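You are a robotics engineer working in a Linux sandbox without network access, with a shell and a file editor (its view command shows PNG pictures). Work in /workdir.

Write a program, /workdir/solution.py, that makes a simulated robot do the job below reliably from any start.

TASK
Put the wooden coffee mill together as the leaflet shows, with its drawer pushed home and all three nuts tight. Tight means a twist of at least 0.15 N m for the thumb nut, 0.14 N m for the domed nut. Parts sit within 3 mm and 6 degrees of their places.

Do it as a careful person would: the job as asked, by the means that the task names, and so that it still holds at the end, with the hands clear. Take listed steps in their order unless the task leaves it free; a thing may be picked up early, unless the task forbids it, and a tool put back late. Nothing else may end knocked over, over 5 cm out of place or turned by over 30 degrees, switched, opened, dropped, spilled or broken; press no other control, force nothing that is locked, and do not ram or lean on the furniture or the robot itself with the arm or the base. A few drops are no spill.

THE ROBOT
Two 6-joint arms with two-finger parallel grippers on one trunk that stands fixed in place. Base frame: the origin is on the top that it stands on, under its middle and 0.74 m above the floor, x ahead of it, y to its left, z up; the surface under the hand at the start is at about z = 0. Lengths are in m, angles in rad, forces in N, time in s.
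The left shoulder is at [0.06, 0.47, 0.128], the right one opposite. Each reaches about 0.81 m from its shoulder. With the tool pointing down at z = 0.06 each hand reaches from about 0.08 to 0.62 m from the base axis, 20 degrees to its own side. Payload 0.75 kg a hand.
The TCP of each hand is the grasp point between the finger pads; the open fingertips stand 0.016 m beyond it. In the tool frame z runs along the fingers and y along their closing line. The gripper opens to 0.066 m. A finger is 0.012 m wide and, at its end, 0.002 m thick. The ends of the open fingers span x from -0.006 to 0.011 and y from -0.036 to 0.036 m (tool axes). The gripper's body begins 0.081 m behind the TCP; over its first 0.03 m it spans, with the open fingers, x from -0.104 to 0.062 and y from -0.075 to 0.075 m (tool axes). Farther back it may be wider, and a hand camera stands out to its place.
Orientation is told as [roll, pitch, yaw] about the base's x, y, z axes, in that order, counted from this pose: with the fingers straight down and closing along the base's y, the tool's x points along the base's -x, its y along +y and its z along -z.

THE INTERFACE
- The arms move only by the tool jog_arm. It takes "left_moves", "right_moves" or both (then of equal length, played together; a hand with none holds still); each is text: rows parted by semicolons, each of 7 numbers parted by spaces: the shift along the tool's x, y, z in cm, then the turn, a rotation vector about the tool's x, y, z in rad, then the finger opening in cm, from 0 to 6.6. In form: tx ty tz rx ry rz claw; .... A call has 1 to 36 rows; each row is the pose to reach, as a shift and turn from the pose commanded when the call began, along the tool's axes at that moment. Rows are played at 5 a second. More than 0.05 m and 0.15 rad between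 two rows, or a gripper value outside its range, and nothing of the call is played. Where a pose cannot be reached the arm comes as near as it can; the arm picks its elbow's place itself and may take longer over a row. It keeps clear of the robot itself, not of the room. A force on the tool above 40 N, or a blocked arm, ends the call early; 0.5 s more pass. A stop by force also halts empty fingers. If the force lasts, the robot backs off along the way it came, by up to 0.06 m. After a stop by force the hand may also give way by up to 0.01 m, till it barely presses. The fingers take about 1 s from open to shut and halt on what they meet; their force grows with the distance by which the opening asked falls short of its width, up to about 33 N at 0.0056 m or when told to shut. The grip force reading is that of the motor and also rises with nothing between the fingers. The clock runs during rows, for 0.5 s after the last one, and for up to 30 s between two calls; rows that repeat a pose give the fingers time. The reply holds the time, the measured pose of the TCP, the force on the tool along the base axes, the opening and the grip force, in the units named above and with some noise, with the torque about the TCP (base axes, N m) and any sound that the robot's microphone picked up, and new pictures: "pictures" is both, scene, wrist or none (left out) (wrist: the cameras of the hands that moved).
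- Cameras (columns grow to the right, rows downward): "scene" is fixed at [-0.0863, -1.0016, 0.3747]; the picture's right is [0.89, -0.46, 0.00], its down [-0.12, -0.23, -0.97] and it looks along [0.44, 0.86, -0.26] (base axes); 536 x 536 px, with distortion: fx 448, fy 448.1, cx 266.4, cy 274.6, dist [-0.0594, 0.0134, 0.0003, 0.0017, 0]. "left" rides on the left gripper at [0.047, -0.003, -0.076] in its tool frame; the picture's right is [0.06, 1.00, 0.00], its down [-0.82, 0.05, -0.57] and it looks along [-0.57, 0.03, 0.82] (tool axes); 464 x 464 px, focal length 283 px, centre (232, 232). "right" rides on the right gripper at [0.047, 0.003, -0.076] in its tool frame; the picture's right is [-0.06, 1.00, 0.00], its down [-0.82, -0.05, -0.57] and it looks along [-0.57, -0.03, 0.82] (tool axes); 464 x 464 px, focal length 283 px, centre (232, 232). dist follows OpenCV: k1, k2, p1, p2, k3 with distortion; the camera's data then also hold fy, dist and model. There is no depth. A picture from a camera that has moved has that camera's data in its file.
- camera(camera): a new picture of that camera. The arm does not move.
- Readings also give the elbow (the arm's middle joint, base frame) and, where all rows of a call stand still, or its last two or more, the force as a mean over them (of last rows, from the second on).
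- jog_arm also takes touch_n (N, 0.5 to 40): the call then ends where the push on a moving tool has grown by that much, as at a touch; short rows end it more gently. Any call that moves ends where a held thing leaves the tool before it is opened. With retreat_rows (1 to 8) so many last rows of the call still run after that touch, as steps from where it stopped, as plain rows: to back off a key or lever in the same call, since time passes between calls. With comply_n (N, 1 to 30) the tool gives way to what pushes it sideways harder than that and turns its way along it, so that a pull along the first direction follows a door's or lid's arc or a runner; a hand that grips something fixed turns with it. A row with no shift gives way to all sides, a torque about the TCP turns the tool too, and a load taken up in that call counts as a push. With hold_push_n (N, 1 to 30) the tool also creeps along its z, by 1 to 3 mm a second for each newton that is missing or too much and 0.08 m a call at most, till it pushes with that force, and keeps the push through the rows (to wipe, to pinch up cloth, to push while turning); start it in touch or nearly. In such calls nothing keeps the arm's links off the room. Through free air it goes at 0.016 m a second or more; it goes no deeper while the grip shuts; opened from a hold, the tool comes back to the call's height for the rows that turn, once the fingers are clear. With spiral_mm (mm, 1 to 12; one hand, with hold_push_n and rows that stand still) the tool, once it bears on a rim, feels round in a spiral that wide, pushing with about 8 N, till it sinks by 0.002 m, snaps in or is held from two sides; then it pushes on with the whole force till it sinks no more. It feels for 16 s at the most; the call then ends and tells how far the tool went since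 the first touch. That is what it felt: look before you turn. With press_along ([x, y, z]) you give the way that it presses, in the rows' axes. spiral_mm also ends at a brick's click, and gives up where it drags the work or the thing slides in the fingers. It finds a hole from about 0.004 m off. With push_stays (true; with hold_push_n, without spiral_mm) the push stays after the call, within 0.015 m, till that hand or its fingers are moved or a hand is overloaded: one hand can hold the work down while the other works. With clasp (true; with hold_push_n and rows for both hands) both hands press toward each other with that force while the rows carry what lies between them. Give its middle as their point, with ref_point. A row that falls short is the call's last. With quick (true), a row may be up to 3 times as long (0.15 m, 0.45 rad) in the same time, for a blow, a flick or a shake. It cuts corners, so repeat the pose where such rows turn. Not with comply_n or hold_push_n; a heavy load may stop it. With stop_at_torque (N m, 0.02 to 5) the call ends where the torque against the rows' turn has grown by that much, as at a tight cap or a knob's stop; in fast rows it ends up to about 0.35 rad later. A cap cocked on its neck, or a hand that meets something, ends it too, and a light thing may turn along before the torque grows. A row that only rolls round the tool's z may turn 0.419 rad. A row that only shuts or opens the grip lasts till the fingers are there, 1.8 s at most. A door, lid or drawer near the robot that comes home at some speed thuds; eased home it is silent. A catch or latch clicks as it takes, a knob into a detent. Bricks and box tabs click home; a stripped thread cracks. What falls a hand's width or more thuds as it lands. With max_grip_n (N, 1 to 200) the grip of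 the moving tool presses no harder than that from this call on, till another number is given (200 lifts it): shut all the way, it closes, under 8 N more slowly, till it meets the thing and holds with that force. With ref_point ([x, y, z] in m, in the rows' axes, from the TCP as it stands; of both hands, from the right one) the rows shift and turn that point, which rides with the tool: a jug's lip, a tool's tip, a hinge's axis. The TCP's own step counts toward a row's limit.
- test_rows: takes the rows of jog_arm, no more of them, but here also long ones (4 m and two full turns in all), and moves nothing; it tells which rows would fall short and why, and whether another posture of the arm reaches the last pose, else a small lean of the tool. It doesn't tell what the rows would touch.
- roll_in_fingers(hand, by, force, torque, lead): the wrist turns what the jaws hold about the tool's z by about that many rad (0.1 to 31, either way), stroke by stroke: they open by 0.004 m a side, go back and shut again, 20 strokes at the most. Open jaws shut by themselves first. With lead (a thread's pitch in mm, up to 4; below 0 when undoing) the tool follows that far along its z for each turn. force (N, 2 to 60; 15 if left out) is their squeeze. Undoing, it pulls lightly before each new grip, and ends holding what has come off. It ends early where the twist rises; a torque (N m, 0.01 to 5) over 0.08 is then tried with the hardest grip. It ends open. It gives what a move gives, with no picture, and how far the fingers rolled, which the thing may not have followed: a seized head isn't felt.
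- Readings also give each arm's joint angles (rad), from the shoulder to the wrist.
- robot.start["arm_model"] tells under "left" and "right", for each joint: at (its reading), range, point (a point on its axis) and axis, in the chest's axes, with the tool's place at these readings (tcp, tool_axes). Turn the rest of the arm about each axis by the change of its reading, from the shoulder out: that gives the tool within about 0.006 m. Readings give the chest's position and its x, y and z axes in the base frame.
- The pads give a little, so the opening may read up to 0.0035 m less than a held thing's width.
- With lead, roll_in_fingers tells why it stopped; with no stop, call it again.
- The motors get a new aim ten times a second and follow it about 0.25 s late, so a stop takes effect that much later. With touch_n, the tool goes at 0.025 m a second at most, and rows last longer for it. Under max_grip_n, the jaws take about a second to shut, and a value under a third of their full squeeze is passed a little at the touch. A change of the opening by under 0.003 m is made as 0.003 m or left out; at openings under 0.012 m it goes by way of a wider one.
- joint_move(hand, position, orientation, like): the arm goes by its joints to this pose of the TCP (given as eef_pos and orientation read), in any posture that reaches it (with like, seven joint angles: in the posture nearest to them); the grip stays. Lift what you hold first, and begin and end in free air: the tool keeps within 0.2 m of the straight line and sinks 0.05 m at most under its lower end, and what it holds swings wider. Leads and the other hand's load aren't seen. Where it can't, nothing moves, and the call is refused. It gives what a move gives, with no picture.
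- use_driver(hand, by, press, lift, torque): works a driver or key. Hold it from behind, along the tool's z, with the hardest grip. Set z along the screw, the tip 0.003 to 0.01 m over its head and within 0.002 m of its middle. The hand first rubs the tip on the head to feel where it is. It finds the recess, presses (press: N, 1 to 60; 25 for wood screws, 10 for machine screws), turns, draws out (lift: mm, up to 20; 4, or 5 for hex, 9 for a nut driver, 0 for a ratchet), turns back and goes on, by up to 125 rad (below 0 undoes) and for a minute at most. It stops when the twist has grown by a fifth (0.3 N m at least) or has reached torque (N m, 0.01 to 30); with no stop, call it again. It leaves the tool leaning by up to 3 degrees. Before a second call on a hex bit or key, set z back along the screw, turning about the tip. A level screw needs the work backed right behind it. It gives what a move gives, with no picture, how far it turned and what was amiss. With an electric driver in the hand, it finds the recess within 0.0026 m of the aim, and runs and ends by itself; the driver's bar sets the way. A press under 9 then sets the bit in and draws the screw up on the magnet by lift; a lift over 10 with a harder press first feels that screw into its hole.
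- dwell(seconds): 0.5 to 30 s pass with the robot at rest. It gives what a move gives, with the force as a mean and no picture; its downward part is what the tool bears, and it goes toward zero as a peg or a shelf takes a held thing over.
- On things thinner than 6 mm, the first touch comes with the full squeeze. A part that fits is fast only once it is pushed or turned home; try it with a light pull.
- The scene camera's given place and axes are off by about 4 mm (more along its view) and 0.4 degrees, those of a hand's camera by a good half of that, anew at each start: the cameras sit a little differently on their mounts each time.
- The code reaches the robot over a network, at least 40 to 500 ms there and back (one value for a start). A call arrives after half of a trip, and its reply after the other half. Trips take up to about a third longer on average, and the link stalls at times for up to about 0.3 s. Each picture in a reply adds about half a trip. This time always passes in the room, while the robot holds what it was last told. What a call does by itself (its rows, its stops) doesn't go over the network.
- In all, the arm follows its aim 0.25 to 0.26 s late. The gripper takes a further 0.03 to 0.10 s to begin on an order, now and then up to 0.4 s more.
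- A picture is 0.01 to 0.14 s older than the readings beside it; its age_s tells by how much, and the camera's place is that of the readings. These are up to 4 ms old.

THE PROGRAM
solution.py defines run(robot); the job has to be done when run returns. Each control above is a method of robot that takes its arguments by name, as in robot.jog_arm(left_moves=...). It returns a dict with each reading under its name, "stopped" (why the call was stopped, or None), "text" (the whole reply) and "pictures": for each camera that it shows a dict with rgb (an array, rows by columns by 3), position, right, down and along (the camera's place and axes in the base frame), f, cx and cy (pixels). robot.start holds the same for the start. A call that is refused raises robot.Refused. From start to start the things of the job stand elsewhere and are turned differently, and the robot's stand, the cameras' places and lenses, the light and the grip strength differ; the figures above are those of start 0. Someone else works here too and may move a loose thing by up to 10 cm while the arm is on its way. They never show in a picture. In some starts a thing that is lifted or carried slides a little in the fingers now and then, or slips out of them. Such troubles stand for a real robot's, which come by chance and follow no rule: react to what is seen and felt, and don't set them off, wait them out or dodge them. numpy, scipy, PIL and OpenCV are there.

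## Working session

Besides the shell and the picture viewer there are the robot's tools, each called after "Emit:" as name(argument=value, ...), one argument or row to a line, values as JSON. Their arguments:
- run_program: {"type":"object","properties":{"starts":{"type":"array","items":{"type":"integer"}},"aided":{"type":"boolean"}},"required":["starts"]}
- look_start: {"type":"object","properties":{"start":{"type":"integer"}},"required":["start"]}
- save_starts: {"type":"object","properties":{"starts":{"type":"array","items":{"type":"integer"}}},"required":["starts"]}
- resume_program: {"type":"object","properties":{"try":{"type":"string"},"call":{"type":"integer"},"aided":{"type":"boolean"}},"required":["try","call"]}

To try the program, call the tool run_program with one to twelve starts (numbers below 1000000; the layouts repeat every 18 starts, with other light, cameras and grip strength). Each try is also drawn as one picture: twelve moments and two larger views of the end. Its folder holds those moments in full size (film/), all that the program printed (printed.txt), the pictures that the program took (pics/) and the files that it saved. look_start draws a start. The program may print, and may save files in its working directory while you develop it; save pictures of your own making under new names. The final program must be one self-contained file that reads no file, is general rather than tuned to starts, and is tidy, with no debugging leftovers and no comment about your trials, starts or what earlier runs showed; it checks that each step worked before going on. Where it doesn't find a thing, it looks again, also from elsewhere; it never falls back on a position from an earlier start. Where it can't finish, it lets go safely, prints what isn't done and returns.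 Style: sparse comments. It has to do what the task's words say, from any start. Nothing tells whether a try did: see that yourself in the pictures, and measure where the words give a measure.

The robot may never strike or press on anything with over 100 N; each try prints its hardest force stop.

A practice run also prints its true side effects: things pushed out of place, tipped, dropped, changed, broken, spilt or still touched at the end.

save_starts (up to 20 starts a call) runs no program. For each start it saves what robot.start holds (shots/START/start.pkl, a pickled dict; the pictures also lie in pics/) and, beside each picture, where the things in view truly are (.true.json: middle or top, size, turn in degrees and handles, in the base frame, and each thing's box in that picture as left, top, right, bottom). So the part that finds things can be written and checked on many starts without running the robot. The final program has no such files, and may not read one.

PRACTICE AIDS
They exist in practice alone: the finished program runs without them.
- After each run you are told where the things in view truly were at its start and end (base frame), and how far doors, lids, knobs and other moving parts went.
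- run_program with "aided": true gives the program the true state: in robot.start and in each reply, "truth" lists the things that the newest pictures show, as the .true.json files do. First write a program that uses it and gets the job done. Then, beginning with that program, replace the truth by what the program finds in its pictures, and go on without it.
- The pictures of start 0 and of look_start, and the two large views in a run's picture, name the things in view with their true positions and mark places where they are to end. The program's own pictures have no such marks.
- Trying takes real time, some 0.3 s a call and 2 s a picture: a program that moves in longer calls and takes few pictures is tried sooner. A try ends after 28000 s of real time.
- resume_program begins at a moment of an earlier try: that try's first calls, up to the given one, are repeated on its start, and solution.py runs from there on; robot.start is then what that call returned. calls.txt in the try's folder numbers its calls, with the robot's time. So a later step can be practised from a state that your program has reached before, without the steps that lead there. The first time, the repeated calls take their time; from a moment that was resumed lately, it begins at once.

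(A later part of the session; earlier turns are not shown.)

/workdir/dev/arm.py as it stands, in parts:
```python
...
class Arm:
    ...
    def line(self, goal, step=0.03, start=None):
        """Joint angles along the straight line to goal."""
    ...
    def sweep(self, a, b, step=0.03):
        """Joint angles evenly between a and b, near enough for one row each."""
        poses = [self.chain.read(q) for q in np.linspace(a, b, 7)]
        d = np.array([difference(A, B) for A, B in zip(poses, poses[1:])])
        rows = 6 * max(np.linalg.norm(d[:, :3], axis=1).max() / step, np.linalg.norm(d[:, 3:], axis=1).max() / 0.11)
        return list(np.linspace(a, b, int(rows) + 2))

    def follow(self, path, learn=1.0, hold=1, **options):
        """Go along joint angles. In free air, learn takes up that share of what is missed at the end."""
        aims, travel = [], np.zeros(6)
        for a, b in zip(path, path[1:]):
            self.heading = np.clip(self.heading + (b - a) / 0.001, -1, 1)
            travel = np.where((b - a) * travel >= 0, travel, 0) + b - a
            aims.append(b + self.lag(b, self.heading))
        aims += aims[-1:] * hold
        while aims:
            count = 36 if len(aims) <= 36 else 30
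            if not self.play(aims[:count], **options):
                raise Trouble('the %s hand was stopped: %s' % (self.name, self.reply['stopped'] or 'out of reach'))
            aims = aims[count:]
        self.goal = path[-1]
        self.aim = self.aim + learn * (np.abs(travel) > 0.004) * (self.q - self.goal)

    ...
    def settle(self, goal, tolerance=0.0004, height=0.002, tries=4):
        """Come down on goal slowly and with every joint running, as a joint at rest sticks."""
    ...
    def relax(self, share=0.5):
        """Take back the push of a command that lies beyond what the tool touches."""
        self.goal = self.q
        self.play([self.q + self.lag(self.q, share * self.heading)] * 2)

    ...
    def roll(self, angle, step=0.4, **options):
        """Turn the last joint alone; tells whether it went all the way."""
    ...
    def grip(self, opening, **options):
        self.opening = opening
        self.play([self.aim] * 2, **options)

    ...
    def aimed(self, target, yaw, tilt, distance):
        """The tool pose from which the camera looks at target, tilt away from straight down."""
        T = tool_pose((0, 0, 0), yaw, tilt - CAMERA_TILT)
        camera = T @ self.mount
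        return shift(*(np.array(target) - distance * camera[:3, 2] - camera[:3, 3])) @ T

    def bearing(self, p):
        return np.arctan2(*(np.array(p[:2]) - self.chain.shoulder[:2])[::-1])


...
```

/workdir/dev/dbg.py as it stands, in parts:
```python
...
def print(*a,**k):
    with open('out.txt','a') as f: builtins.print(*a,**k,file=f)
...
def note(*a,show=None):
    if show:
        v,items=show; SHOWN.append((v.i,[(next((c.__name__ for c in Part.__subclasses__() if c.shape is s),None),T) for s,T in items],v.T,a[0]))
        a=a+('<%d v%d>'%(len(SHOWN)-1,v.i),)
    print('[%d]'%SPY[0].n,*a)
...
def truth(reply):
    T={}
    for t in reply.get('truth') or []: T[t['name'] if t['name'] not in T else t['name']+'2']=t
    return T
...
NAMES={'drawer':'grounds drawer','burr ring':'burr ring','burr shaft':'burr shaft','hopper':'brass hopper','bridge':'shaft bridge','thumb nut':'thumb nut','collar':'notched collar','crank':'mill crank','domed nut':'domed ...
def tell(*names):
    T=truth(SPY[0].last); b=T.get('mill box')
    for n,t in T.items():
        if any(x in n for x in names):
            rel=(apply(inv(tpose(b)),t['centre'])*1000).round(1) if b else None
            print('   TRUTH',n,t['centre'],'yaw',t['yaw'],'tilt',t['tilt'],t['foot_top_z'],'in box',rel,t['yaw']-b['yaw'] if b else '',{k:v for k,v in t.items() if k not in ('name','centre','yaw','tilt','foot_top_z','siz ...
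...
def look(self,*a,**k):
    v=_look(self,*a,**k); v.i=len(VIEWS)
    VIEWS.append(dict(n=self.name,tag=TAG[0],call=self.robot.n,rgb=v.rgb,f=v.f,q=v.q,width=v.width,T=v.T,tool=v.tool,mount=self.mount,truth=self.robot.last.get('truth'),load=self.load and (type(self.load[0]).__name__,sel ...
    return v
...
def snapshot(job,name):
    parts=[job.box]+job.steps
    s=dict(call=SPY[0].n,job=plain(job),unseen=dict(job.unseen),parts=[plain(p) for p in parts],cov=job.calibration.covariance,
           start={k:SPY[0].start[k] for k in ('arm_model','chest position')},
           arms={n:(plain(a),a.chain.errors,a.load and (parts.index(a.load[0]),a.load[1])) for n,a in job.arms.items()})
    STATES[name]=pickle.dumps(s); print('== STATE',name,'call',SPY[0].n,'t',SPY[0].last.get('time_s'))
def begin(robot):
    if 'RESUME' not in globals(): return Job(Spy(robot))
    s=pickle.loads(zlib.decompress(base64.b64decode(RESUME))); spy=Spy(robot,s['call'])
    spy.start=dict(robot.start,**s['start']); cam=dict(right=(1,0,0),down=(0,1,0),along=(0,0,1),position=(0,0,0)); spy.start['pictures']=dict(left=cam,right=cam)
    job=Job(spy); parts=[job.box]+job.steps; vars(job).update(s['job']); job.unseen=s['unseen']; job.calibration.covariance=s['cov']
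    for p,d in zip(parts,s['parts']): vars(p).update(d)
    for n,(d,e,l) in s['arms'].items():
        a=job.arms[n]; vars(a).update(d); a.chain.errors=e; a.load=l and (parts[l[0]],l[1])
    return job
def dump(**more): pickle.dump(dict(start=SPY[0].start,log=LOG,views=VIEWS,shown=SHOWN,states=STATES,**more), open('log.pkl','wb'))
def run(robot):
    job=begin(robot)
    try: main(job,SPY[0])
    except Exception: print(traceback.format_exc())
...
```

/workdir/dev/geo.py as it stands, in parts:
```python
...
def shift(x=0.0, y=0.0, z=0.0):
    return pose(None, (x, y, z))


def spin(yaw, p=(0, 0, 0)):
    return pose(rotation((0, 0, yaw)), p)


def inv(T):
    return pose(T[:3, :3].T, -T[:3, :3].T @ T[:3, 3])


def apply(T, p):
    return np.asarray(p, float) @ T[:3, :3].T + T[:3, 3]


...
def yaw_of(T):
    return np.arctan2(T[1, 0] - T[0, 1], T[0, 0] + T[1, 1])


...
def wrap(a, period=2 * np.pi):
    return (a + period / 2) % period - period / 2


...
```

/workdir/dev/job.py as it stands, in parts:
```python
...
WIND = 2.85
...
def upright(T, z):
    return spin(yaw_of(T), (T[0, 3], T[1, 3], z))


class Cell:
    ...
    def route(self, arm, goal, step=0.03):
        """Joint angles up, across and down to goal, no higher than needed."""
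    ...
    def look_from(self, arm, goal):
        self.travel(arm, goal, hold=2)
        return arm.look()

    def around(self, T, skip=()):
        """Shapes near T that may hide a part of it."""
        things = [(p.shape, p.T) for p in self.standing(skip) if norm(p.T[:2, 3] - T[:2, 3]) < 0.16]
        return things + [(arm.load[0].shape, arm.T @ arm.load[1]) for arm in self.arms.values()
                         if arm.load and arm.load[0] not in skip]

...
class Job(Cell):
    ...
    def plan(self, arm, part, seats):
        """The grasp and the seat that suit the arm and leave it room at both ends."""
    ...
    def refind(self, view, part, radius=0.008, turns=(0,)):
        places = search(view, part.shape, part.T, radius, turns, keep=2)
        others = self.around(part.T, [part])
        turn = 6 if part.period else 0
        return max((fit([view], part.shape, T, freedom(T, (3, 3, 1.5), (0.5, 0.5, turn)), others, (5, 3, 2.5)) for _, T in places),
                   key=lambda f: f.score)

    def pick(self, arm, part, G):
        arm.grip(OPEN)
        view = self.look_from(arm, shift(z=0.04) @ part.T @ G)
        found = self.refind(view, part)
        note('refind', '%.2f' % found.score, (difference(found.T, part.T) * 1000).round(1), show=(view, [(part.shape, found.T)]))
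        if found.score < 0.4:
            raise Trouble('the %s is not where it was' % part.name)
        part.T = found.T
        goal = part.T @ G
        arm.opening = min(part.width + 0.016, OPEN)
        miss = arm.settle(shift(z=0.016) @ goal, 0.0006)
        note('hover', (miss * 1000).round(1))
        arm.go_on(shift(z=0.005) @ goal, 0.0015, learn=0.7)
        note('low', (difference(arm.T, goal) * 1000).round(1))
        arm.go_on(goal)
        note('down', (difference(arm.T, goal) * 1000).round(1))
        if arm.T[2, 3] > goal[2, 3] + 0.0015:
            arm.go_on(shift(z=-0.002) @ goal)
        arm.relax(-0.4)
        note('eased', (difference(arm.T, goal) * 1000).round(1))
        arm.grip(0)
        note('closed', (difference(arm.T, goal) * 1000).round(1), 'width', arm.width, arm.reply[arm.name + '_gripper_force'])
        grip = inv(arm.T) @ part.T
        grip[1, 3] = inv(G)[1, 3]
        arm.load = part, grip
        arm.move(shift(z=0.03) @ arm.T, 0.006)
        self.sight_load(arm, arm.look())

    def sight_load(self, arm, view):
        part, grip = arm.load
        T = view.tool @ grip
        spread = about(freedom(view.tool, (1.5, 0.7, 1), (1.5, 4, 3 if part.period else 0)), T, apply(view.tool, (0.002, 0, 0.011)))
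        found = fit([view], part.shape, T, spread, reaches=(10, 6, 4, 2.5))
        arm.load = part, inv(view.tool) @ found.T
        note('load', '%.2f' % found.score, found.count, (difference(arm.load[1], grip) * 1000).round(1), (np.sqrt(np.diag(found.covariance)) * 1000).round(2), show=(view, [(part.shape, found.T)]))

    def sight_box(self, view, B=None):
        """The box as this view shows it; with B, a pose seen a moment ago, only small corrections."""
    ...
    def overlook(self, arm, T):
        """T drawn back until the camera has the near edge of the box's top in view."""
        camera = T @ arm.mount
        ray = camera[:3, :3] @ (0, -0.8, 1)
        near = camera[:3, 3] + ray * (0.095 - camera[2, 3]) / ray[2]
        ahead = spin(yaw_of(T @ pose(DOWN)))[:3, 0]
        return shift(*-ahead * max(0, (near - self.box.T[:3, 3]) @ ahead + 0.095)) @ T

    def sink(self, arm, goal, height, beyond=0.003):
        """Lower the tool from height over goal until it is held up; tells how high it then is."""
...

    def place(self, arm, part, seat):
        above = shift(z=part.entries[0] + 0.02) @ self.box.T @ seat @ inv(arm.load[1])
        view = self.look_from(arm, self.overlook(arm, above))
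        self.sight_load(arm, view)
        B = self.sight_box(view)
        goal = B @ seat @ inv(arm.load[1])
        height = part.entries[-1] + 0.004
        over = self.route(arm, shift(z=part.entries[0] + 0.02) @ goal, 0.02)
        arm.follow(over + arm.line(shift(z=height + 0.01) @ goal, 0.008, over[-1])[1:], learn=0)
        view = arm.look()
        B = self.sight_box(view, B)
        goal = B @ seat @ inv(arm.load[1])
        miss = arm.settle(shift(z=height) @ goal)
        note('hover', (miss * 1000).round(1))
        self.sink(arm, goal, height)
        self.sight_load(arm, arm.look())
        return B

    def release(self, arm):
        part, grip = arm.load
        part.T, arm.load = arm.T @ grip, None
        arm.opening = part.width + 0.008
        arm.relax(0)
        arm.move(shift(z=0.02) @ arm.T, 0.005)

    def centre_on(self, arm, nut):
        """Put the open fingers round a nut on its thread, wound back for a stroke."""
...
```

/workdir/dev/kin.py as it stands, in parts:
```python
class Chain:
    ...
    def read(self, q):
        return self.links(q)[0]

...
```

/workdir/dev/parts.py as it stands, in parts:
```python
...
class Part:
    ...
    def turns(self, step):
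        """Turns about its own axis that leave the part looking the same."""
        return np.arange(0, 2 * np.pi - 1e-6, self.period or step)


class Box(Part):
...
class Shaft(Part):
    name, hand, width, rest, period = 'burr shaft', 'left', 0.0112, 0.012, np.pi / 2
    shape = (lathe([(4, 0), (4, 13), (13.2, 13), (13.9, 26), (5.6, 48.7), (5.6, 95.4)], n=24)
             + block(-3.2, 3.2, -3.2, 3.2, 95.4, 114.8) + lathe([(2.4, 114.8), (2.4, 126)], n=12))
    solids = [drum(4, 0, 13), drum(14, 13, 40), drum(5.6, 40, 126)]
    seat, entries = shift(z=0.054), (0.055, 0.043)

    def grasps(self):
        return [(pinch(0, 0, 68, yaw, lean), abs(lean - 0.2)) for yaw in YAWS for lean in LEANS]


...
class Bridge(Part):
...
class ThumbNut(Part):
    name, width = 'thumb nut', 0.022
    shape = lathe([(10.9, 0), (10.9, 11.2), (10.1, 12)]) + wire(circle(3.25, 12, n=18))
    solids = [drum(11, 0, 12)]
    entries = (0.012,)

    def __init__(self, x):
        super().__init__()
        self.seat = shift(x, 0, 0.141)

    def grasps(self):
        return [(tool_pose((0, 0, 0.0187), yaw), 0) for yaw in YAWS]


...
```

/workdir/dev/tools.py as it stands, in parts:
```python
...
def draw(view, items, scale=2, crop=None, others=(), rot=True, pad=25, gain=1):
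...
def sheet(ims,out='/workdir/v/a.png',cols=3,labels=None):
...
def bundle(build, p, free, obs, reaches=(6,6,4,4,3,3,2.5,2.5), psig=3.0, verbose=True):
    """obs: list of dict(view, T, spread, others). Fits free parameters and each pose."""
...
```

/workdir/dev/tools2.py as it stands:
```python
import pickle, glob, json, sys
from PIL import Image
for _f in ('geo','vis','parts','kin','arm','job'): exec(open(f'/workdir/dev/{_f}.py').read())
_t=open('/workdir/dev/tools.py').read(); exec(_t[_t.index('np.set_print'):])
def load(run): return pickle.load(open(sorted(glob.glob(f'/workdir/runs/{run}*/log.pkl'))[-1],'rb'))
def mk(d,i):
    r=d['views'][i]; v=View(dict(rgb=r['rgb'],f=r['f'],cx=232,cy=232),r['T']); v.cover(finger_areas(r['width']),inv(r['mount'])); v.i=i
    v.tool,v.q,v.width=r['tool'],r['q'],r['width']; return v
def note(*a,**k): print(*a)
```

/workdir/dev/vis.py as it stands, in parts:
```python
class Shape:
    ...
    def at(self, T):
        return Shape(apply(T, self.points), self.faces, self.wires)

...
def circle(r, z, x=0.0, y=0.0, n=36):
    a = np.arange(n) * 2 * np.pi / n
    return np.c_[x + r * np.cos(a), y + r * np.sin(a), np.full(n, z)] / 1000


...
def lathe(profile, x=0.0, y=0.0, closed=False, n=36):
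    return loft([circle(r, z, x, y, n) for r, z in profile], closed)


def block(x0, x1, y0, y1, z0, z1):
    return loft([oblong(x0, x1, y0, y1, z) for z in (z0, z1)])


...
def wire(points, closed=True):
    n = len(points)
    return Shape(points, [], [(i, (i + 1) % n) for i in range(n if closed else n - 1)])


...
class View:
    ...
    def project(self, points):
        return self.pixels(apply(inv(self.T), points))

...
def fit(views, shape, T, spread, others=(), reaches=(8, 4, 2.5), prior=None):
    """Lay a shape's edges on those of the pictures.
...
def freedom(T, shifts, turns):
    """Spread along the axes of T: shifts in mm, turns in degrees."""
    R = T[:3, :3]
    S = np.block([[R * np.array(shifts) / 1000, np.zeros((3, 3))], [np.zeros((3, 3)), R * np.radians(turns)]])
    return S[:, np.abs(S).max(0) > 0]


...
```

View /workdir/v/a.png

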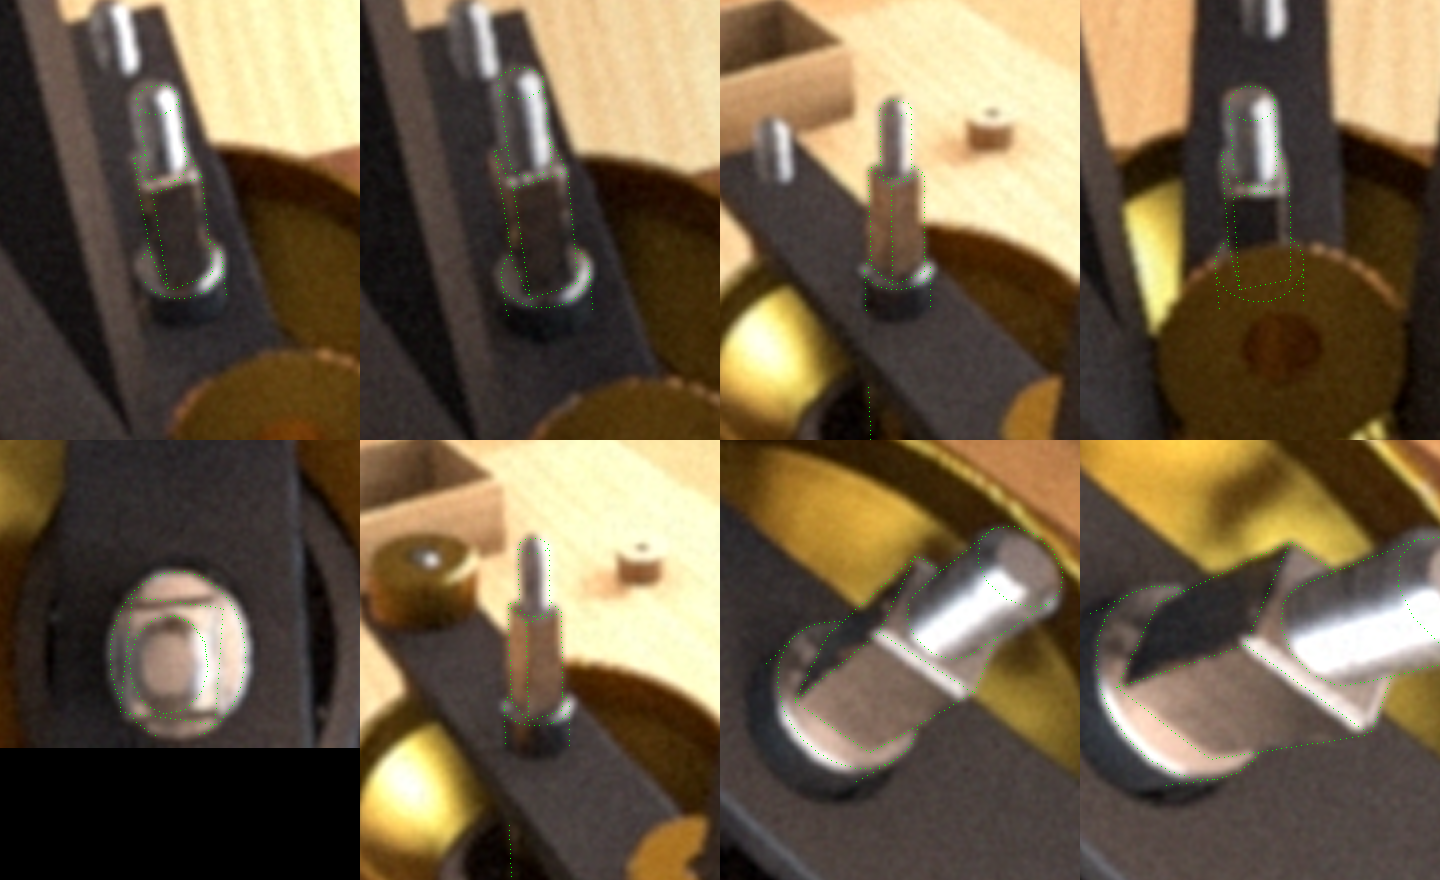

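```bash
cd /workdir; export OMP_NUM_THREADS=1; cat > dev/t9.py <<'E'
exec(open('/workdir/dev/tools2.py').read())
def top(p):
    return (lathe([(p['r'],87),(p['r'],p['z1']-p['c']),(p['r']-p['c'],p['z1'])],n=24)+block(-p['h'],p['h'],-p['h'],p['h'],p['z1'],p['z2'])
            +lathe([(p['t'],p['z2']),(p['t'],p['z3']-0.7),(p['t']-0.7,p['z3'])],n=16))
def build(p): return Box.shape+Bridge.shape.at(Bridge.seat)+top(p).at(Shaft.seat@shift(p['x']/1000,p['y']/1000)@spin(np.radians(p['yaw'])))
obs=[]
for run,idx in (('019',(2,3,5,6,7,11,12)),('021',(0,2,4,6))):
    d=load(run)
    for i in idx:
        v=mk(d,i); it=[it for it in d['shown'] if it[0]==i and it[3]=='box'][0]; B=it[1][0][1]
        obs.append(dict(view=v,T=B,spread=freedom(B,(1,1,1),(.4,.4,.5)),others=[(globals()[n].shape,X) for n,X in it[1][1:] if n in('Hopper','ThumbNut')]))
p=bundle(build,dict(r=5.6,z1=95.4,c=0.3,h=3.4,z2=114.8,t=2.6,z3=126,x=0,y=0,yaw=4),['r','z1','h','z2','t','z3','x','y','yaw'],obs,reaches=(4,3,3,2.5,2.5),psig=1)
ims=[]
for o in obs[1:9]:
    v=o['view']; uv=v.project(apply(o['T'],(0,0,0.163))).astype(int); c=(max(uv[0]-50,0),max(uv[1]-55,0),uv[0]+50,uv[1]+55)
    ims.append(draw(v,[(build(p),o['T'])],4,c,others=o['others']))
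sheet(ims,cols=4)
def nut(p): return lathe([(p['r']-p['c0'],0),(p['r'],p['c0']),(p['r'],12-p['c']),(p['r']-p['c'],12)])+wire(circle(p['h'],12,n=18))
obs=[]
d=load('019')
for i,items,T,tag in d['shown']:
    if tag in('refind','load','nut'):
        v=mk(d,i); X=items[0][1]; obs.append(dict(view=v,T=X,spread=freedom(X,(1,1,0.5),(1,1,0)),others=[(Bridge.shape,X@shift(z=-0.007))][:0]))
p=bundle(nut,dict(r=10.9,c=0.8,c0=0.3,h=3.25),['r','c','c0','h'],obs,reaches=(4,3,2.5,2.5),psig=1)
sheet([draw(o['view'],[(nut(p),o['T'])],4,'auto',pad=8) for o in obs[:10]],out='/workdir/v/b.png',cols=5)
E
python3 dev/t9.py
```

```text
r=5.85(0.02), z1=95.55(0.10), h=3.15(0.01), z2=113.72(0.08), t=2.58(0.01), z3=126.34(0.07), x=0.18(0.04), y=0.05(0.04), yaw=5.57(0.30) | scores [0.49 0.47 0.61 0.59 0.59 0.54 0.63 0.63 0.62 0.61 0.61]
r=11.08(0.03), c=1.05(0.03), c0=0.81(0.14), h=3.22(0.03) | scores [0.5  0.55 0.57 0.61 0.64 0.21 0.59 0.44 0.53 0.58 0.67 0.6  0.63 0.57]
```

View /workdir/v/b.png

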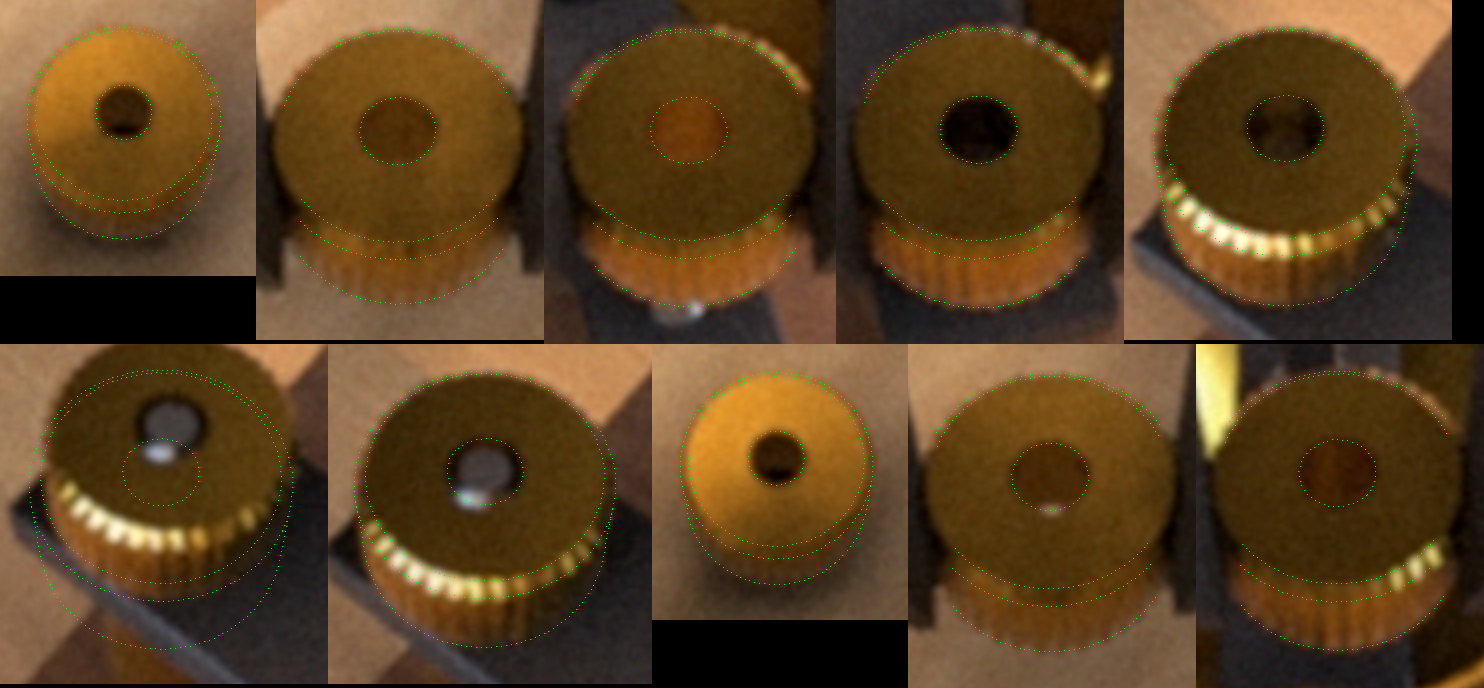

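```bash
cd /workdir; python3 - <<'E'
p='dev/parts.py'; s=open(p).read()
s=s.replace("lathe([(10.9, 0), (10.9, 11.2), (10.1, 12)])","lathe([(10.3, 0), (11, 0.8), (11, 11), (10, 12)])")
s=s.replace("""(5.6, 48.7), (5.6, 95.4)], n=24)
             + block(-3.2, 3.2, -3.2, 3.2, 95.4, 114.8) + lathe([(2.4, 114.8), (2.4, 126)], n=12))""","""(5.75, 48.7), (5.75, 95.4)], n=24)
             + block(-3.2, 3.2, -3.2, 3.2, 95.4, 114.2) + lathe([(2.55, 114.2), (2.55, 125.5), (1.9, 126.2)], n=16))""")
open(p,'w').write(s)
p='dev/job.py'; s=open(p).read()
a=s.index("    def place(self, arm, part, seat):"); b=s.index("    def release(self")
s=s[:a]+'''    def sight_shaft(self, view, B):
        shaft = self.steps[2]
        T = B @ inv(self.box.T) @ shaft.T
        found = fit([view], shaft.shape, T, freedom(T, (0.5, 0.5, 0.3), (0.1, 0.1, 5)), self.around(T, [shaft]) , (4, 3, 2.5))
        note('shaft', '%.2f' % found.score, found.count, (inv(B) @ found.T)[:3, 3].round(4) * 1000, np.degrees(yaw_of(inv(B) @ found.T)).round(), show=(view, [(shaft.shape, found.T)] + self.around(T, [shaft])))
        return found.T

    def place(self, arm, part, seat):
        above = shift(z=part.entries[0] + 0.02) @ self.box.T @ seat @ inv(arm.load[1])
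        view = self.look_from(arm, self.overlook(arm, above))
        self.sight_load(arm, view)
        B = self.sight_box(view)
        if seat[2, 3] > 0.145:
            self.sight_shaft(view, B)
        goal = B @ seat @ inv(arm.load[1])
        height = part.entries[-1] + 0.004
        over = self.route(arm, shift(z=part.entries[0] + 0.02) @ goal, 0.02)
        arm.follow(over + arm.line(shift(z=height + 0.01) @ goal, 0.008, over[-1])[1:], learn=0)
        view = arm.look()
        B = self.sight_box(view, B)
        if seat[2, 3] > 0.145:
            self.sight_shaft(view, B)
        goal = B @ seat @ inv(arm.load[1])
        miss = arm.settle(shift(z=height) @ goal)
        note('hover', (miss * 1000).round(1))
        self.sink(arm, goal, height)
        self.sight_load(arm, arm.look())
        return B

'''+s[b:]
s=s.replace("        turn = 6 if part.period else 0\n","        turn = 6 if part.period else 0\n")
s=s.replace("found = self.refind(view, part)","found = self.refind(view, part, turns=np.radians([-10, 0, 10]) if part.period else (0,))")
open(p,'w').write(s)
E
cat > dev/m2.py <<'E'
def inspect(job,arm,tilt=0.9):
    c=job.box.T[:3,3]+(0,0,0.14); return job.look_from(arm,arm.aimed(c,arm.bearing(c),tilt,0.2))
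def main(job,robot):
    arm=job.arms['right']
    job.sight_box(arm.look())
    for k,part in enumerate(job.steps):
        if part.mounted or k<7: continue
        TAG[0]=part.name
        yaw=yaw_of(inv(job.box.T)@job.steps[2].T); note('shaft yaw',np.degrees(yaw))
        G,seat=job.plan(arm,part,[part.seat@spin(a+wrap(yaw,np.pi/2)) for a in part.turns(np.radians(15))])
        job.pick(arm,part,G); tell(NAMES[part.name]); snapshot(job,'hold%d'%k)
        job.place(arm,part,seat); tell(NAMES[part.name],'mill box','burr shaft'); snapshot(job,'on%d'%k)
        if 'nut' in part.name:
            arm.relax(0.5); arm.roll(WIND-arm.q[5],0.25,stop_at_torque=0.1); arm.look(); tell('crank','domed','burr shaft','collar'); break
        else: job.release(arm); part.mounted=True
        inspect(job,arm); tell(NAMES[part.name]); snapshot(job,'done%d'%k)
E
./b m2 019 done5
```

```text
/workdir/runs/019_start4/log.pkl call 273
ok 1281 lines
```

Emit:
resume_program(
  try="019_start4",
  call=273,
  aided=true,
)

```text
start 4: the program ran to its end; ended at 594 s after 3 calls; force stops 0; side effects: none; picture: runs/022_start4/film.png
truly, at the start (base frame, m): mill box middle [0.227, -0.04, 0.077], turned -83.0 degrees; grounds drawer middle [0.275, 0.27, 0.031], turned -85.0 degrees; burr ring middle [0.389, 0.296, 0.027], turned -85.0 degrees; burr shaft middle [0.383, 0.195, 0.075], turned -85.0 degrees; brass hopper middle [0.259, 0.133, 0.027], turned -85.0 degrees; shaft bridge middle [0.415, -0.33, 0.026], turned -90.0 degrees; notched collar middle [0.295, -0.42, 0.015], turned -90.0 degrees; mill crank middle [0.337, -0.324, 0.04], turned -90.0 degrees; domed nut middle [0.235, -0.37, 0.02], turned -90.0 degrees; thumb nut middle [0.245, -0.25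, 0.016], turned -90.0 degrees; thumb nut middle [0.245, -0.31, 0.016], turned -90.0 degrees; mill fittings board middle [0.325, -0.33, 0.011], turned -90.0 degrees; mill parts board middle [0.322, 0.209, 0.012], turned -85.0 degrees; box mill leaflet middle [0.581, -0.419, 0.133], turned -92.0 degrees
truly, at the end (base frame, m): mill box middle [0.221, -0.045, 0.077], turned -89.0 degrees; grounds drawer middle [0.274, 0.27, 0.031], turned -85.0 degrees; burr ring middle [0.223, -0.044, 0.092], turned -133.0 degrees; burr shaft middle [0.222, -0.045, 0.117], turned -85.0 degrees; brass hopper middle [0.223, -0.044, 0.116], turned -75.0 degrees; shaft bridge middle [0.222, -0.044, 0.138], turned -89.0 degrees; notched collar middle [0.295, -0.42, 0.015], turned -90.0 degrees; mill crank middle [0.337, -0.324, 0.04], turned -90.0 degrees; domed nut middle [0.235, -0.37, 0.02], turned -90.0 degrees; thumb nut middle [0.223, -0.095, 0.147], turned -59.0 degrees; thumb nut middle [0.245, -0.31, 0.016], turned -90.0 degrees; mill parts board middle [0.321, 0.209, 0.012], turned -85.0 degrees; mill fittings board middle [0.325, -0.33, 0.011], turned -90.0 degrees
```

```bash
cd /workdir; cut -c1-150 runs/022_start4/out.txt | grep -v "eased\|\] low"
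```

```text
[274] box 0.57 512 [-18.8  -8.9   0.8   0.9   6.6 216.9] [0.12 0.16 0.42 1.54 1.53 1.36] <0 v0>
[274] shaft yaw 1.7138414123151595
[274] plan collar cost 0.07 yaw [50. 70.] lean 0.0
Traceback (most recent call last):
  File "solution.py", line 1262, in run
    try: main(job,SPY[0])
         ~~~~^^^^^^^^^^^^
  File "solution.py", line 1275, in main
    job.pick(arm,part,G); tell(NAMES[part.name]); snapshot(job,'hold%d'%k)
    ~~~~~~~~^^^^^^^^^^^^
  File "solution.py", line 1048, in pick
    view = self.look_from(arm, shift(z=0.04) @ part.T @ G)
  File "solution.py", line 937, in look_from
    self.travel(arm, goal, hold=2)
    ~~~~~~~~~~~^^^^^^^^^^^^^^^^^^^
  File "solution.py", line 931, in travel
    arm.follow(self.route(arm, goal), **options)
    ~~~~~~~~~~^^^^^^^^^^^^^^^^^^^^^^^^^^^^^^^^^^
  File "solution.py", line 721, in follow
    if not self.play(aims[:count], **options):
           ~~~~~~~~~^^^^^^^^^^^^^^^^^^^^^^^^^
  File "solution.py", line 668, in play
    self.note(self.robot.jog_arm(**{self.name + '_moves': '; '.join(rows)}, **options))
              ~~~~~~~~~~~~~~~~~~^^^^^^^^^^^^^^^^^^^^^^^^^^^^^^^^^^^^^^^^^^^^^^^^^^^^^^
  File "solution.py", line 1217, in g
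    a=f(**kw); s.n+=1
Refused: row 1 steps farther than a row can; nothing moved
```

```bash
cd /workdir; python3 - <<'E'
p='dev/arm.py'; s=open(p).read()
s=s.replace("        aims += aims[-1:] * hold\n","        aims = self.sweep(self.aim, aims[0], 0.045)[1:-1] + aims + aims[-1:] * hold\n")
open(p,'w').write(s)
p='dev/dbg.py'; s=open(p).read()
s=s.replace("""a.load=l and (parts[l[0]],l[1])
""","""a.load=l and (parts[l[0]],l[1])
    r=spy.dwell(seconds=0.5)
    for a in job.arms.values():
        q=a.q; a.note(r); a.aim=a.aim+a.q-q; a.goal=a.q
        if np.abs(a.q-q).max()>0.01: print('resumed off',a.name,a.q-q)
""")
open(p,'w').write(s)
E
./b m2 019 done5
```

```text
/workdir/runs/019_start4/log.pkl call 273
ok 1285 lines
```

Emit:
resume_program(
  try="019_start4",
  call=273,
  aided=true,
)

```text
start 4: the program ran to its end; ended at 778 s after 92 calls; force stops 0; side effects: boxmill dome is still touched; picture: runs/023_start4/film.png
truly, at the start (base frame, m): mill box middle [0.227, -0.04, 0.077], turned -83.0 degrees; grounds drawer middle [0.275, 0.27, 0.031], turned -85.0 degrees; burr ring middle [0.389, 0.296, 0.027], turned -85.0 degrees; burr shaft middle [0.383, 0.195, 0.075], turned -85.0 degrees; brass hopper middle [0.259, 0.133, 0.027], turned -85.0 degrees; shaft bridge middle [0.415, -0.33, 0.026], turned -90.0 degrees; notched collar middle [0.295, -0.42, 0.015], turned -90.0 degrees; mill crank middle [0.337, -0.324, 0.04], turned -90.0 degrees; domed nut middle [0.235, -0.37, 0.02], turned -90.0 degrees; thumb nut middle [0.245, -0.25, 0.016], turned -90.0 degrees; thumb nut middle [0.245, -0.31, 0.016], turned -90.0 degrees; mill fittings board middle [0.325, -0.33, 0.011], turned -90.0 degrees; mill parts board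 middle [0.322, 0.209, 0.012], turned -85.0 degrees; box mill leaflet middle [0.581, -0.419, 0.133], turned -92.0 degrees
truly, at the end (base frame, m): mill box middle [0.221, -0.046, 0.077], turned -89.0 degrees; grounds drawer middle [0.274, 0.27, 0.031], turned -85.0 degrees; burr ring middle [0.222, -0.045, 0.092], turned -133.0 degrees; burr shaft middle [0.222, -0.046, 0.117], turned -98.0 degrees; brass hopper middle [0.223, -0.045, 0.116], turned -74.0 degrees; shaft bridge middle [0.222, -0.045, 0.138], turned -89.0 degrees; notched collar middle [0.222, -0.046, 0.154], turned -10.0 degrees; mill crank middle [0.22, -0.091, 0.175], turned -93.0 degrees; domed nut middle [0.222, -0.046, 0.183], turned 140.0 degrees; thumb nut middle [0.223, -0.096, 0.147], turned -59.0 degrees; thumb nut middle [0.245, -0.31, 0.016], turned -90.0 degrees; mill parts board middle [0.321, 0.209, 0.012], turned -85.0 degrees; mill fittings board middle [0.325, -0.33, 0.011], turned -90.0 degrees
```

```bash
cd /workdir; cut -c1-150 runs/023_start4/out.txt | grep -v "eased\|\] low"
```

```text
resumed off left [ 0.0026 -0.0135  0.003  -0.0039  0.0087  0.0064]
resumed off right [ 0.0841  0.0498 -0.0495 -0.1197  0.0254  0.3993]
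[275] box 0.56 551 [ -4.7  -4.3  -0.4  -0.8   2.6 -65.7] [0.13 0.14 0.4  1.45 1.5  1.3 ] <0 v0>
[275] shaft yaw 1.7138414123151595
[275] plan collar cost 0.06 yaw [-10.  83.] lean 0.0
[278] refind 0.62 [ 1.2 -2.3  3.3 -0.1 -3.1 13.3] <1 v1>
[281] hover [ 0.3  0.4 -0.1 -1.6  0.1  5.2]
[283] down [-0.2 -0.1 -0.5  0.7 -2.8 -3.8]
[285] closed [-0.8 -0.6 -0.6 -1.1 -0.7  1.2] width 0.0334 33.3
[287] load 0.67 201 [-0.1 -0.1  0.4  4.7  5.7  1.5] [ 0.18  0.1   0.3  11.04  9.72  5.07] <2 v2>
   TRUTH notched collar [0.294, -0.422, 0.043] yaw -90.0 tilt 0 [0.039, 0.048] in box [378.2  66.4  43. ] -1.0 
== STATE hold7 call 287 t None
[289] load 0.70 199 [ 0.1  0.  -0.4  3.7 -1.5  0.9] [ 0.11  0.17  0.29  9.25 11.43  5.36] <3 v3>
[289] box 0.68 308 [-0.5 -0.1  0.1  3.9  2.8  0.5] [0.27 0.13 0.26 1.61 2.83 1.78] <4 v3>
[289] shaft 0.00 0 [ 2.  -0.1 52.7] 2.0 <5 v3>
[291] box 0.89 144 [ 0.3  0.2 -0.3 -0.6  0.1 -2.1] [0.15 0.2  0.21 1.53 1.66 1.97] <6 v4>
[291] shaft 0.35 44 [ 1.8 -0.6 52.7] 0.0 <7 v4>
[295] hover [ 0.4  0.4  0.8 -1.9 -3.3 -2.1]
[296] height 29.6 reached 26.7 [ 0.2 -0.9 -5.2 10.6  5.5] [2.6 8.4 4.6]
[297] height 24.6 reached 24.0 [ 0.6 -0.4 -2.4  8.3  4.1] [4.3 8.6 4.7]
[298] height 19.6 reached 17.8 [-0.1 -0.3 -4.4  8.5  5.5] [1.9 5.  2.3]
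[299] height 14.6 reached 12.2 [ 0.  -0.4 -2.4  8.3  4.7] [1.6 4.4 3.3]
[300] height 9.6 reached 7.5 [-0.4 -0.3 -2.2 10.3  4.1] [1.1 2.7 3.9]
[301] height 4.6 reached 3.9 [-0.3  0.2  1.5  7.9  3.7] [1.4 3.2 3.3]
[302] height -0.4 reached 1.3 [-0.   0.5  4.5  7.5  3.3] [ 4.4  8.3 14.6]
[303] height -5.4 reached 1.2 [-0.   0.5 15.9  2.3  3. ] [ 3.2  8.4 18. ]
[304] height -10.4 reached 1.0 [-0.1  0.7 24.5 -1.6  2.7] [ 2.8  6.7 21.2]
[305] load 0.61 205 [ 0.3 -0.  -0.4  8.5 31.  -9.4] [ 0.1   0.2   0.3   9.85 10.97  5.04] <8 v5>
   TRUTH mill box [0.221, -0.045, 0.077] yaw -89.0 tilt 0 [0.0, 0.153] in box [ 0.  0. 77.] 0.0 
   TRUTH burr shaft [0.223, -0.044, 0.117] yaw -85.0 tilt 1 [0.054, 0.18] in box [ -1.   2. 117.] 4.0 
   TRUTH notched collar [0.223, -0.043, 0.154] yaw 3.0 tilt 1 [0.149, 0.158] in box [ -2.   2. 154.] 92.0 
== STATE on7 call 305 t None
   TRUTH notched collar [0.223, -0.044, 0.154] yaw 3.0 tilt 0 [0.149, 0.158] in box [ -1.   2. 154.] 92.0 
== STATE done7 call 309 t None
[309] shaft yaw 1.71384141231516
[309] plan crank cost 1.05 yaw [90. 93.] lean 0.0
[312] refind 0.56 [ 1.1 -0.6  1.1  0.1 -2.  18.3] <9 v7>
[313] hover [ 0.2 -0.3 -0.8  2.  -1.3  2.9]
[315] down [-0.1 -1.   0.8  1.3 -0.9  1.5]
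[317] closed [-1.  -1.5  0.6 -0.1  6.8  4.3] width 0.0206 32.3
[319] load 0.76 261 [ 2.2 -0.3 -2.6 17.6 70.6  3.7] [ 0.13  0.2   0.35  9.7  15.95  2.  ] <10 v8>
   TRUTH mill crank [0.336, -0.325, 0.069] yaw -89.0 tilt 1 [0.049, 0.09] in box [282.  110.1  69. ] 0.0 
== STATE hold8 call 319 t None
[321] load 0.69 268 [ 0.6 -0.2 -1.  12.9  9.3  3. ] [ 0.13  0.22  0.34  9.64 15.8   2.05] <11 v9>
[321] box 0.63 279 [-0.2  0.1 -0.2  0.3  2.  -0.2] [0.27 0.14 0.28 1.76 3.04 1.74] <12 v9>
[321] shaft 0.38 21 [ 2.1 -0.2 52.7] 2.0 <13 v9>
[323] box 0.96 128 [-0.  -0.   0.  -0.2 -0.   0.3] [0.14 0.5  0.19 1.7  1.69 1.93] <14 v10>
[323] shaft 0.00 0 [ 2.  -0.1 52.7] 2.0 <15 v10>
[325] hover [ 0.3  0.2  0.8  0.8 -1.5 -2. ]
[326] height 20.6 reached 21.1 [ 0.2 -1.  -2.3  0.2 -2.5] [ 5.5 14.3  4.3]
[327] height 15.6 reached 16.3 [ 0.7 -0.1  2.8 -1.5 -3.3] [ 5.4 12.7  3.6]
[328] height 10.6 reached 12.6 [ 0.6  0.   7.8 -1.5  3. ] [4.2 9.5 7.7]
[329] height 5.6 reached 12.5 [ 0.5 -0.2 14.7 -1.   0.7] [ 0.2  1.  11.2]
[330] height 0.6 reached 3.5 [ 0.2 -1.1  7.6  0.4 -0. ] [ 2.9  4.8 14.6]
[331] height -4.4 reached 3.4 [ 0.3 -0.9 15.7 -2.  -0.5] [ 2.   3.7 19.1]
[332] height -9.4 reached 2.4 [ 0.3 -0.2 21.9 -5.6 -1. ] [ 2.7  3.2 20.6]
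[333] load 0.70 269 [ -0.7   0.8   0.5  -8.3  13.9 -13.3] [ 0.13  0.24  0.38 11.45 20.06  2.13] <16 v11>
   TRUTH mill box [0.221, -0.045, 0.077] yaw -89.0 tilt 0 [0.0, 0.153] in box [ 0.  0. 77.] 0.0 
   TRUTH burr shaft [0.222, -0.043, 0.117] yaw -86.0 tilt 1 [0.054, 0.181] in box [ -2.   1. 117.] 3.0 
   TRUTH mill crank [0.226, -0.086, 0.177] yaw -87.0 tilt 2 [0.156, 0.199] in box [ 41.1   4.3 177. ] 2.0 
== STATE on8 call 333 t None
   TRUTH mill crank [0.227, -0.09, 0.176] yaw -86.0 tilt 12 [0.145, 0.207] in box [ 46.1   5.2 176. ] 3.0 
== STATE done8 call 337 t None
[337] shaft yaw 1.7138414123151593
[337] plan domed nut cost 0.04 yaw [30. 78.] lean 0.0
[340] refind 0.52 [ 2.  -1.8 -0.2  1.1 -2.8 -0. ] <17 v13>
[344] hover [ 0.5  1.  -0.1  0.1 -3.4  1.4]
[346] down [-0.7 -0.2  0.1  4.4 -1.3  1.1]
[348] closed [-1.4 -0.7  0.4 -0.4  2.7 10.3] width 0.0206 33.1
[350] load 0.60 131 [ -0.9  -0.1  -0.6   5.8 -18.2  -0. ] [ 0.27  0.22  0.43 16.38 13.98  0.23] <18 v14>
   TRUTH domed nut [0.234, -0.372, 0.048] yaw -90.0 tilt 1 [0.038, 0.057] in box [328.2   7.3  48. ] -1.0 
== STATE hold9 call 350 t None
[352] load 0.63 125 [ 0.7  0.3 -0.4 -5.3 34.7 -0. ] [ 0.18  0.26  0.45 12.32 16.08  0.12] <19 v15>
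[352] box 0.70 249 [0.1 0.7 0.1 9.8 2.1 2.8] [0.32 0.18 0.31 2.1  3.58 2.  ] <20 v15>
[352] shaft 0.00 0 [ 2.  -0.1 52.7] 2.0 <21 v15>
[354] box 0.86 158 [ 0.1 -0.3  0.  -0.2  0.1 -2.4] [0.14 0.19 0.2  1.63 1.59 1.88] <22 v16>
[354] shaft 0.17 16 [ 2.   0.  52.7] 2.0 <23 v16>
[357] hover [ 0.2  0.2 -1.2 -6.8 -0.5 -1.9]
[358] height 9.6 reached 8.6 [-0.2  0.9  0.5 10.2 -2.9] [ 3.  10.1  8.9]
[359] height 4.6 reached 3.6 [-0.5  0.8  0.5 10.2 -3.5] [ 4.  11.8 12.3]
[360] height -0.4 reached 3.6 [-0.3  1.3 13.6  4.3  3.1] [ 3.1  8.1 17.5]
[361] height -5.4 reached 3.4 [-0.6  2.1 21.   0.8  4.9] [ 2.1  5.  18.6]
[362] load 0.61 126 [-0.2  0.1 -0.4 -6.5 31.8 -0. ] [ 0.2   0.3   0.42 13.73 16.86  0.75] <24 v17>
   TRUTH mill box [0.221, -0.045, 0.077] yaw -89.0 tilt 0 [0.0, 0.153] in box [ 0.  0. 77.] 0.0 
   TRUTH burr shaft [0.222, -0.045, 0.117] yaw -86.0 tilt 1 [0.054, 0.181] in box [  0.   1. 117.] 3.0 
   TRUTH domed nut [0.223, -0.044, 0.183] yaw -43.0 tilt 1 [0.174, 0.193] in box [ -1.   2. 183.] 46.0 
== STATE on9 call 362 t None
   TRUTH burr shaft [0.222, -0.046, 0.117] yaw -98.0 tilt 1 [0.054, 0.181] in box [  0.   1. 117.] -9.0 
   TRUTH notched collar [0.222, -0.046, 0.154] yaw -10.0 tilt 1 [0.149, 0.158] in box [  0.   1. 154.] 79.0 
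   TRUTH mill crank [0.22, -0.091, 0.175] yaw -93.0 tilt 8 [0.148, 0.203] in box [ 45.   -1.8 175. ] -4.0 
   TRUTH domed nut [0.222, -0.046, 0.183] yaw 140.0 tilt 1 [0.173, 0.193] in box [  0.   1. 183.] 229.0 
```

```bash
cd /workdir; ./s 023 c4 v8 v9 v10 v11 v12 v15 v17 v18
```

```text
(no output)
```

View /workdir/v/a.png

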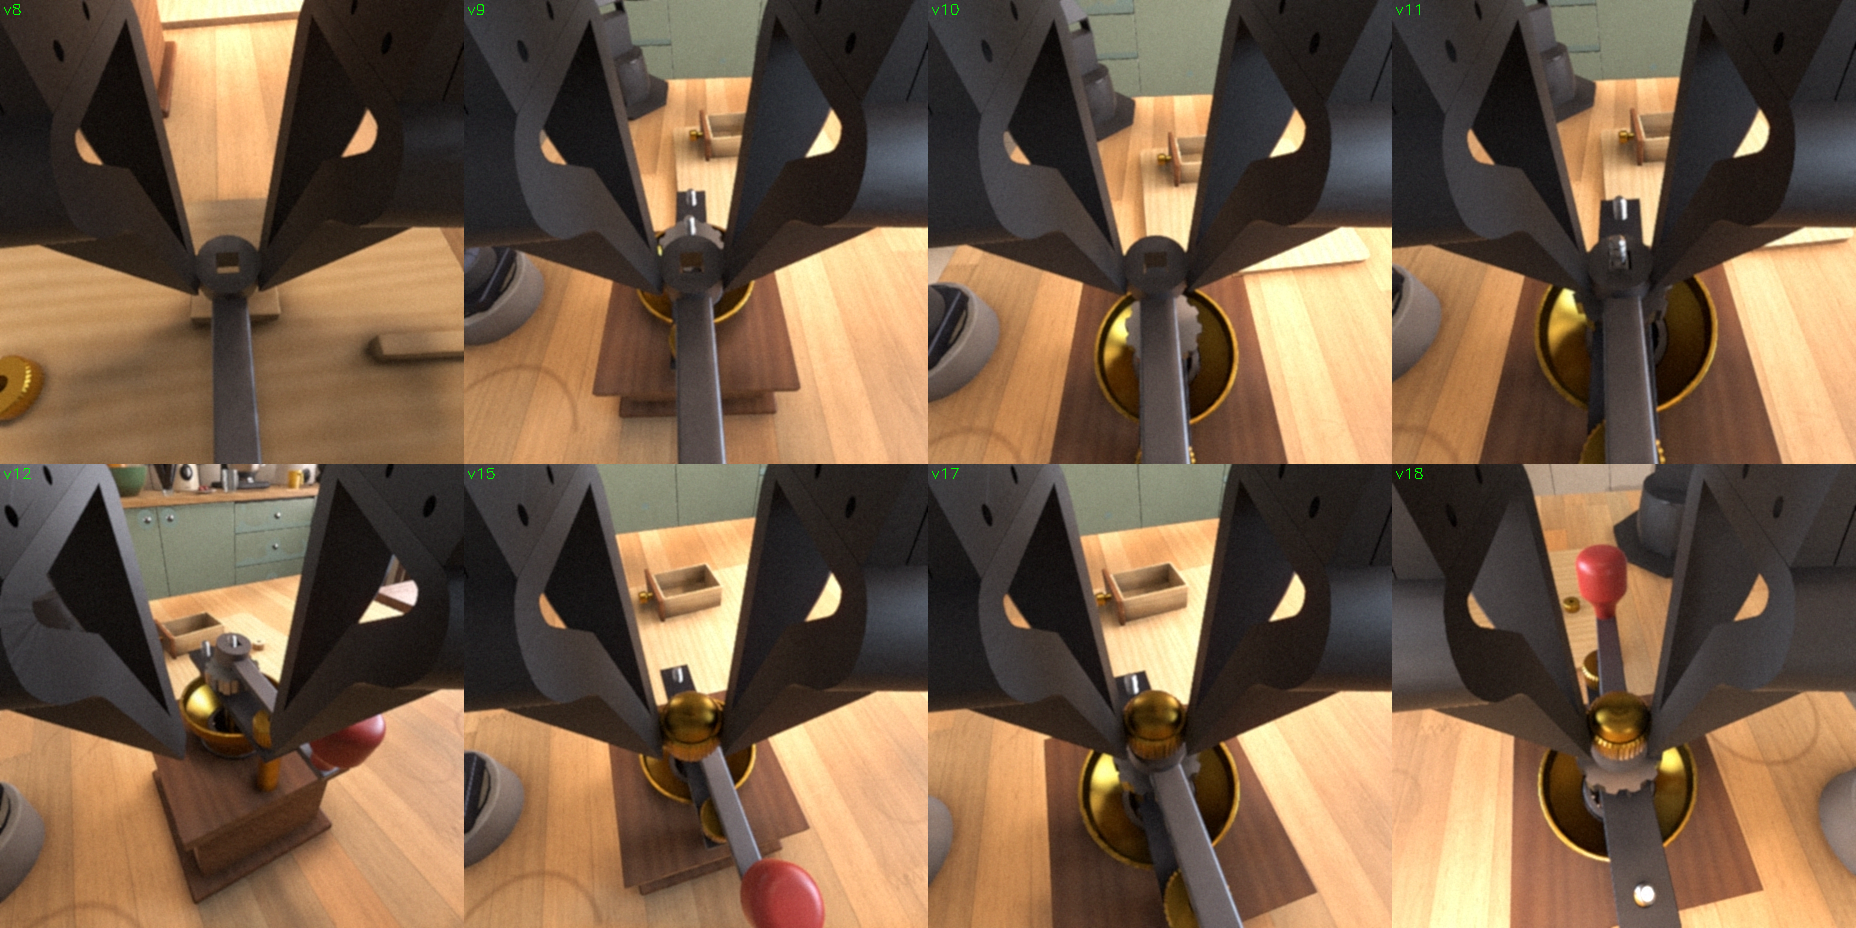

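```bash
cd /workdir; cat > dev/m3.py <<'E'
def main(job,robot):
    arm=job.arms['right']; nut=job.steps[9]
    def st(tag):
        T=truth(robot.last); b=T['mill box']; print('  ',tag,'box',b['centre'][:2],b['yaw'],*['%s %d/%d %.0f'%(n[-5:],T[n]['yaw']-b['yaw'],T[n]['tilt'],T[n]['foot_top_z'][0]*1000) for n in ('burr shaft','mill crank','domed nut') if n in T],'w',arm.width,'tw',arm.twist,'q6 %.2f'%arm.q[5])
    st('start')
    arm.relax(0.5); arm.roll(WIND-arm.q[5],0.25,stop_at_torque=0.1); st('first')
    nut.T, arm.load, nut.mounted = upright(arm.T @ arm.load[1], (arm.T @ arm.load[1])[2, 3]), None, True
    arm.grip(nut.width + 0.018); arm.relax(0)
    job.centre_on(arm,nut); snapshot(job,'c')
    for k in range(7):
        arm.grip(0); ok=arm.roll(WIND-arm.q[5],0.2,stop_at_torque=0.1); st('stroke'); arm.grip(0.031); arm.roll(-WIND-arm.q[5]); arm.look()
        if not ok: break
E
./b m3 023 on9
```

```text
/workdir/runs/023_start4/log.pkl call 362
ok 1281 lines
```

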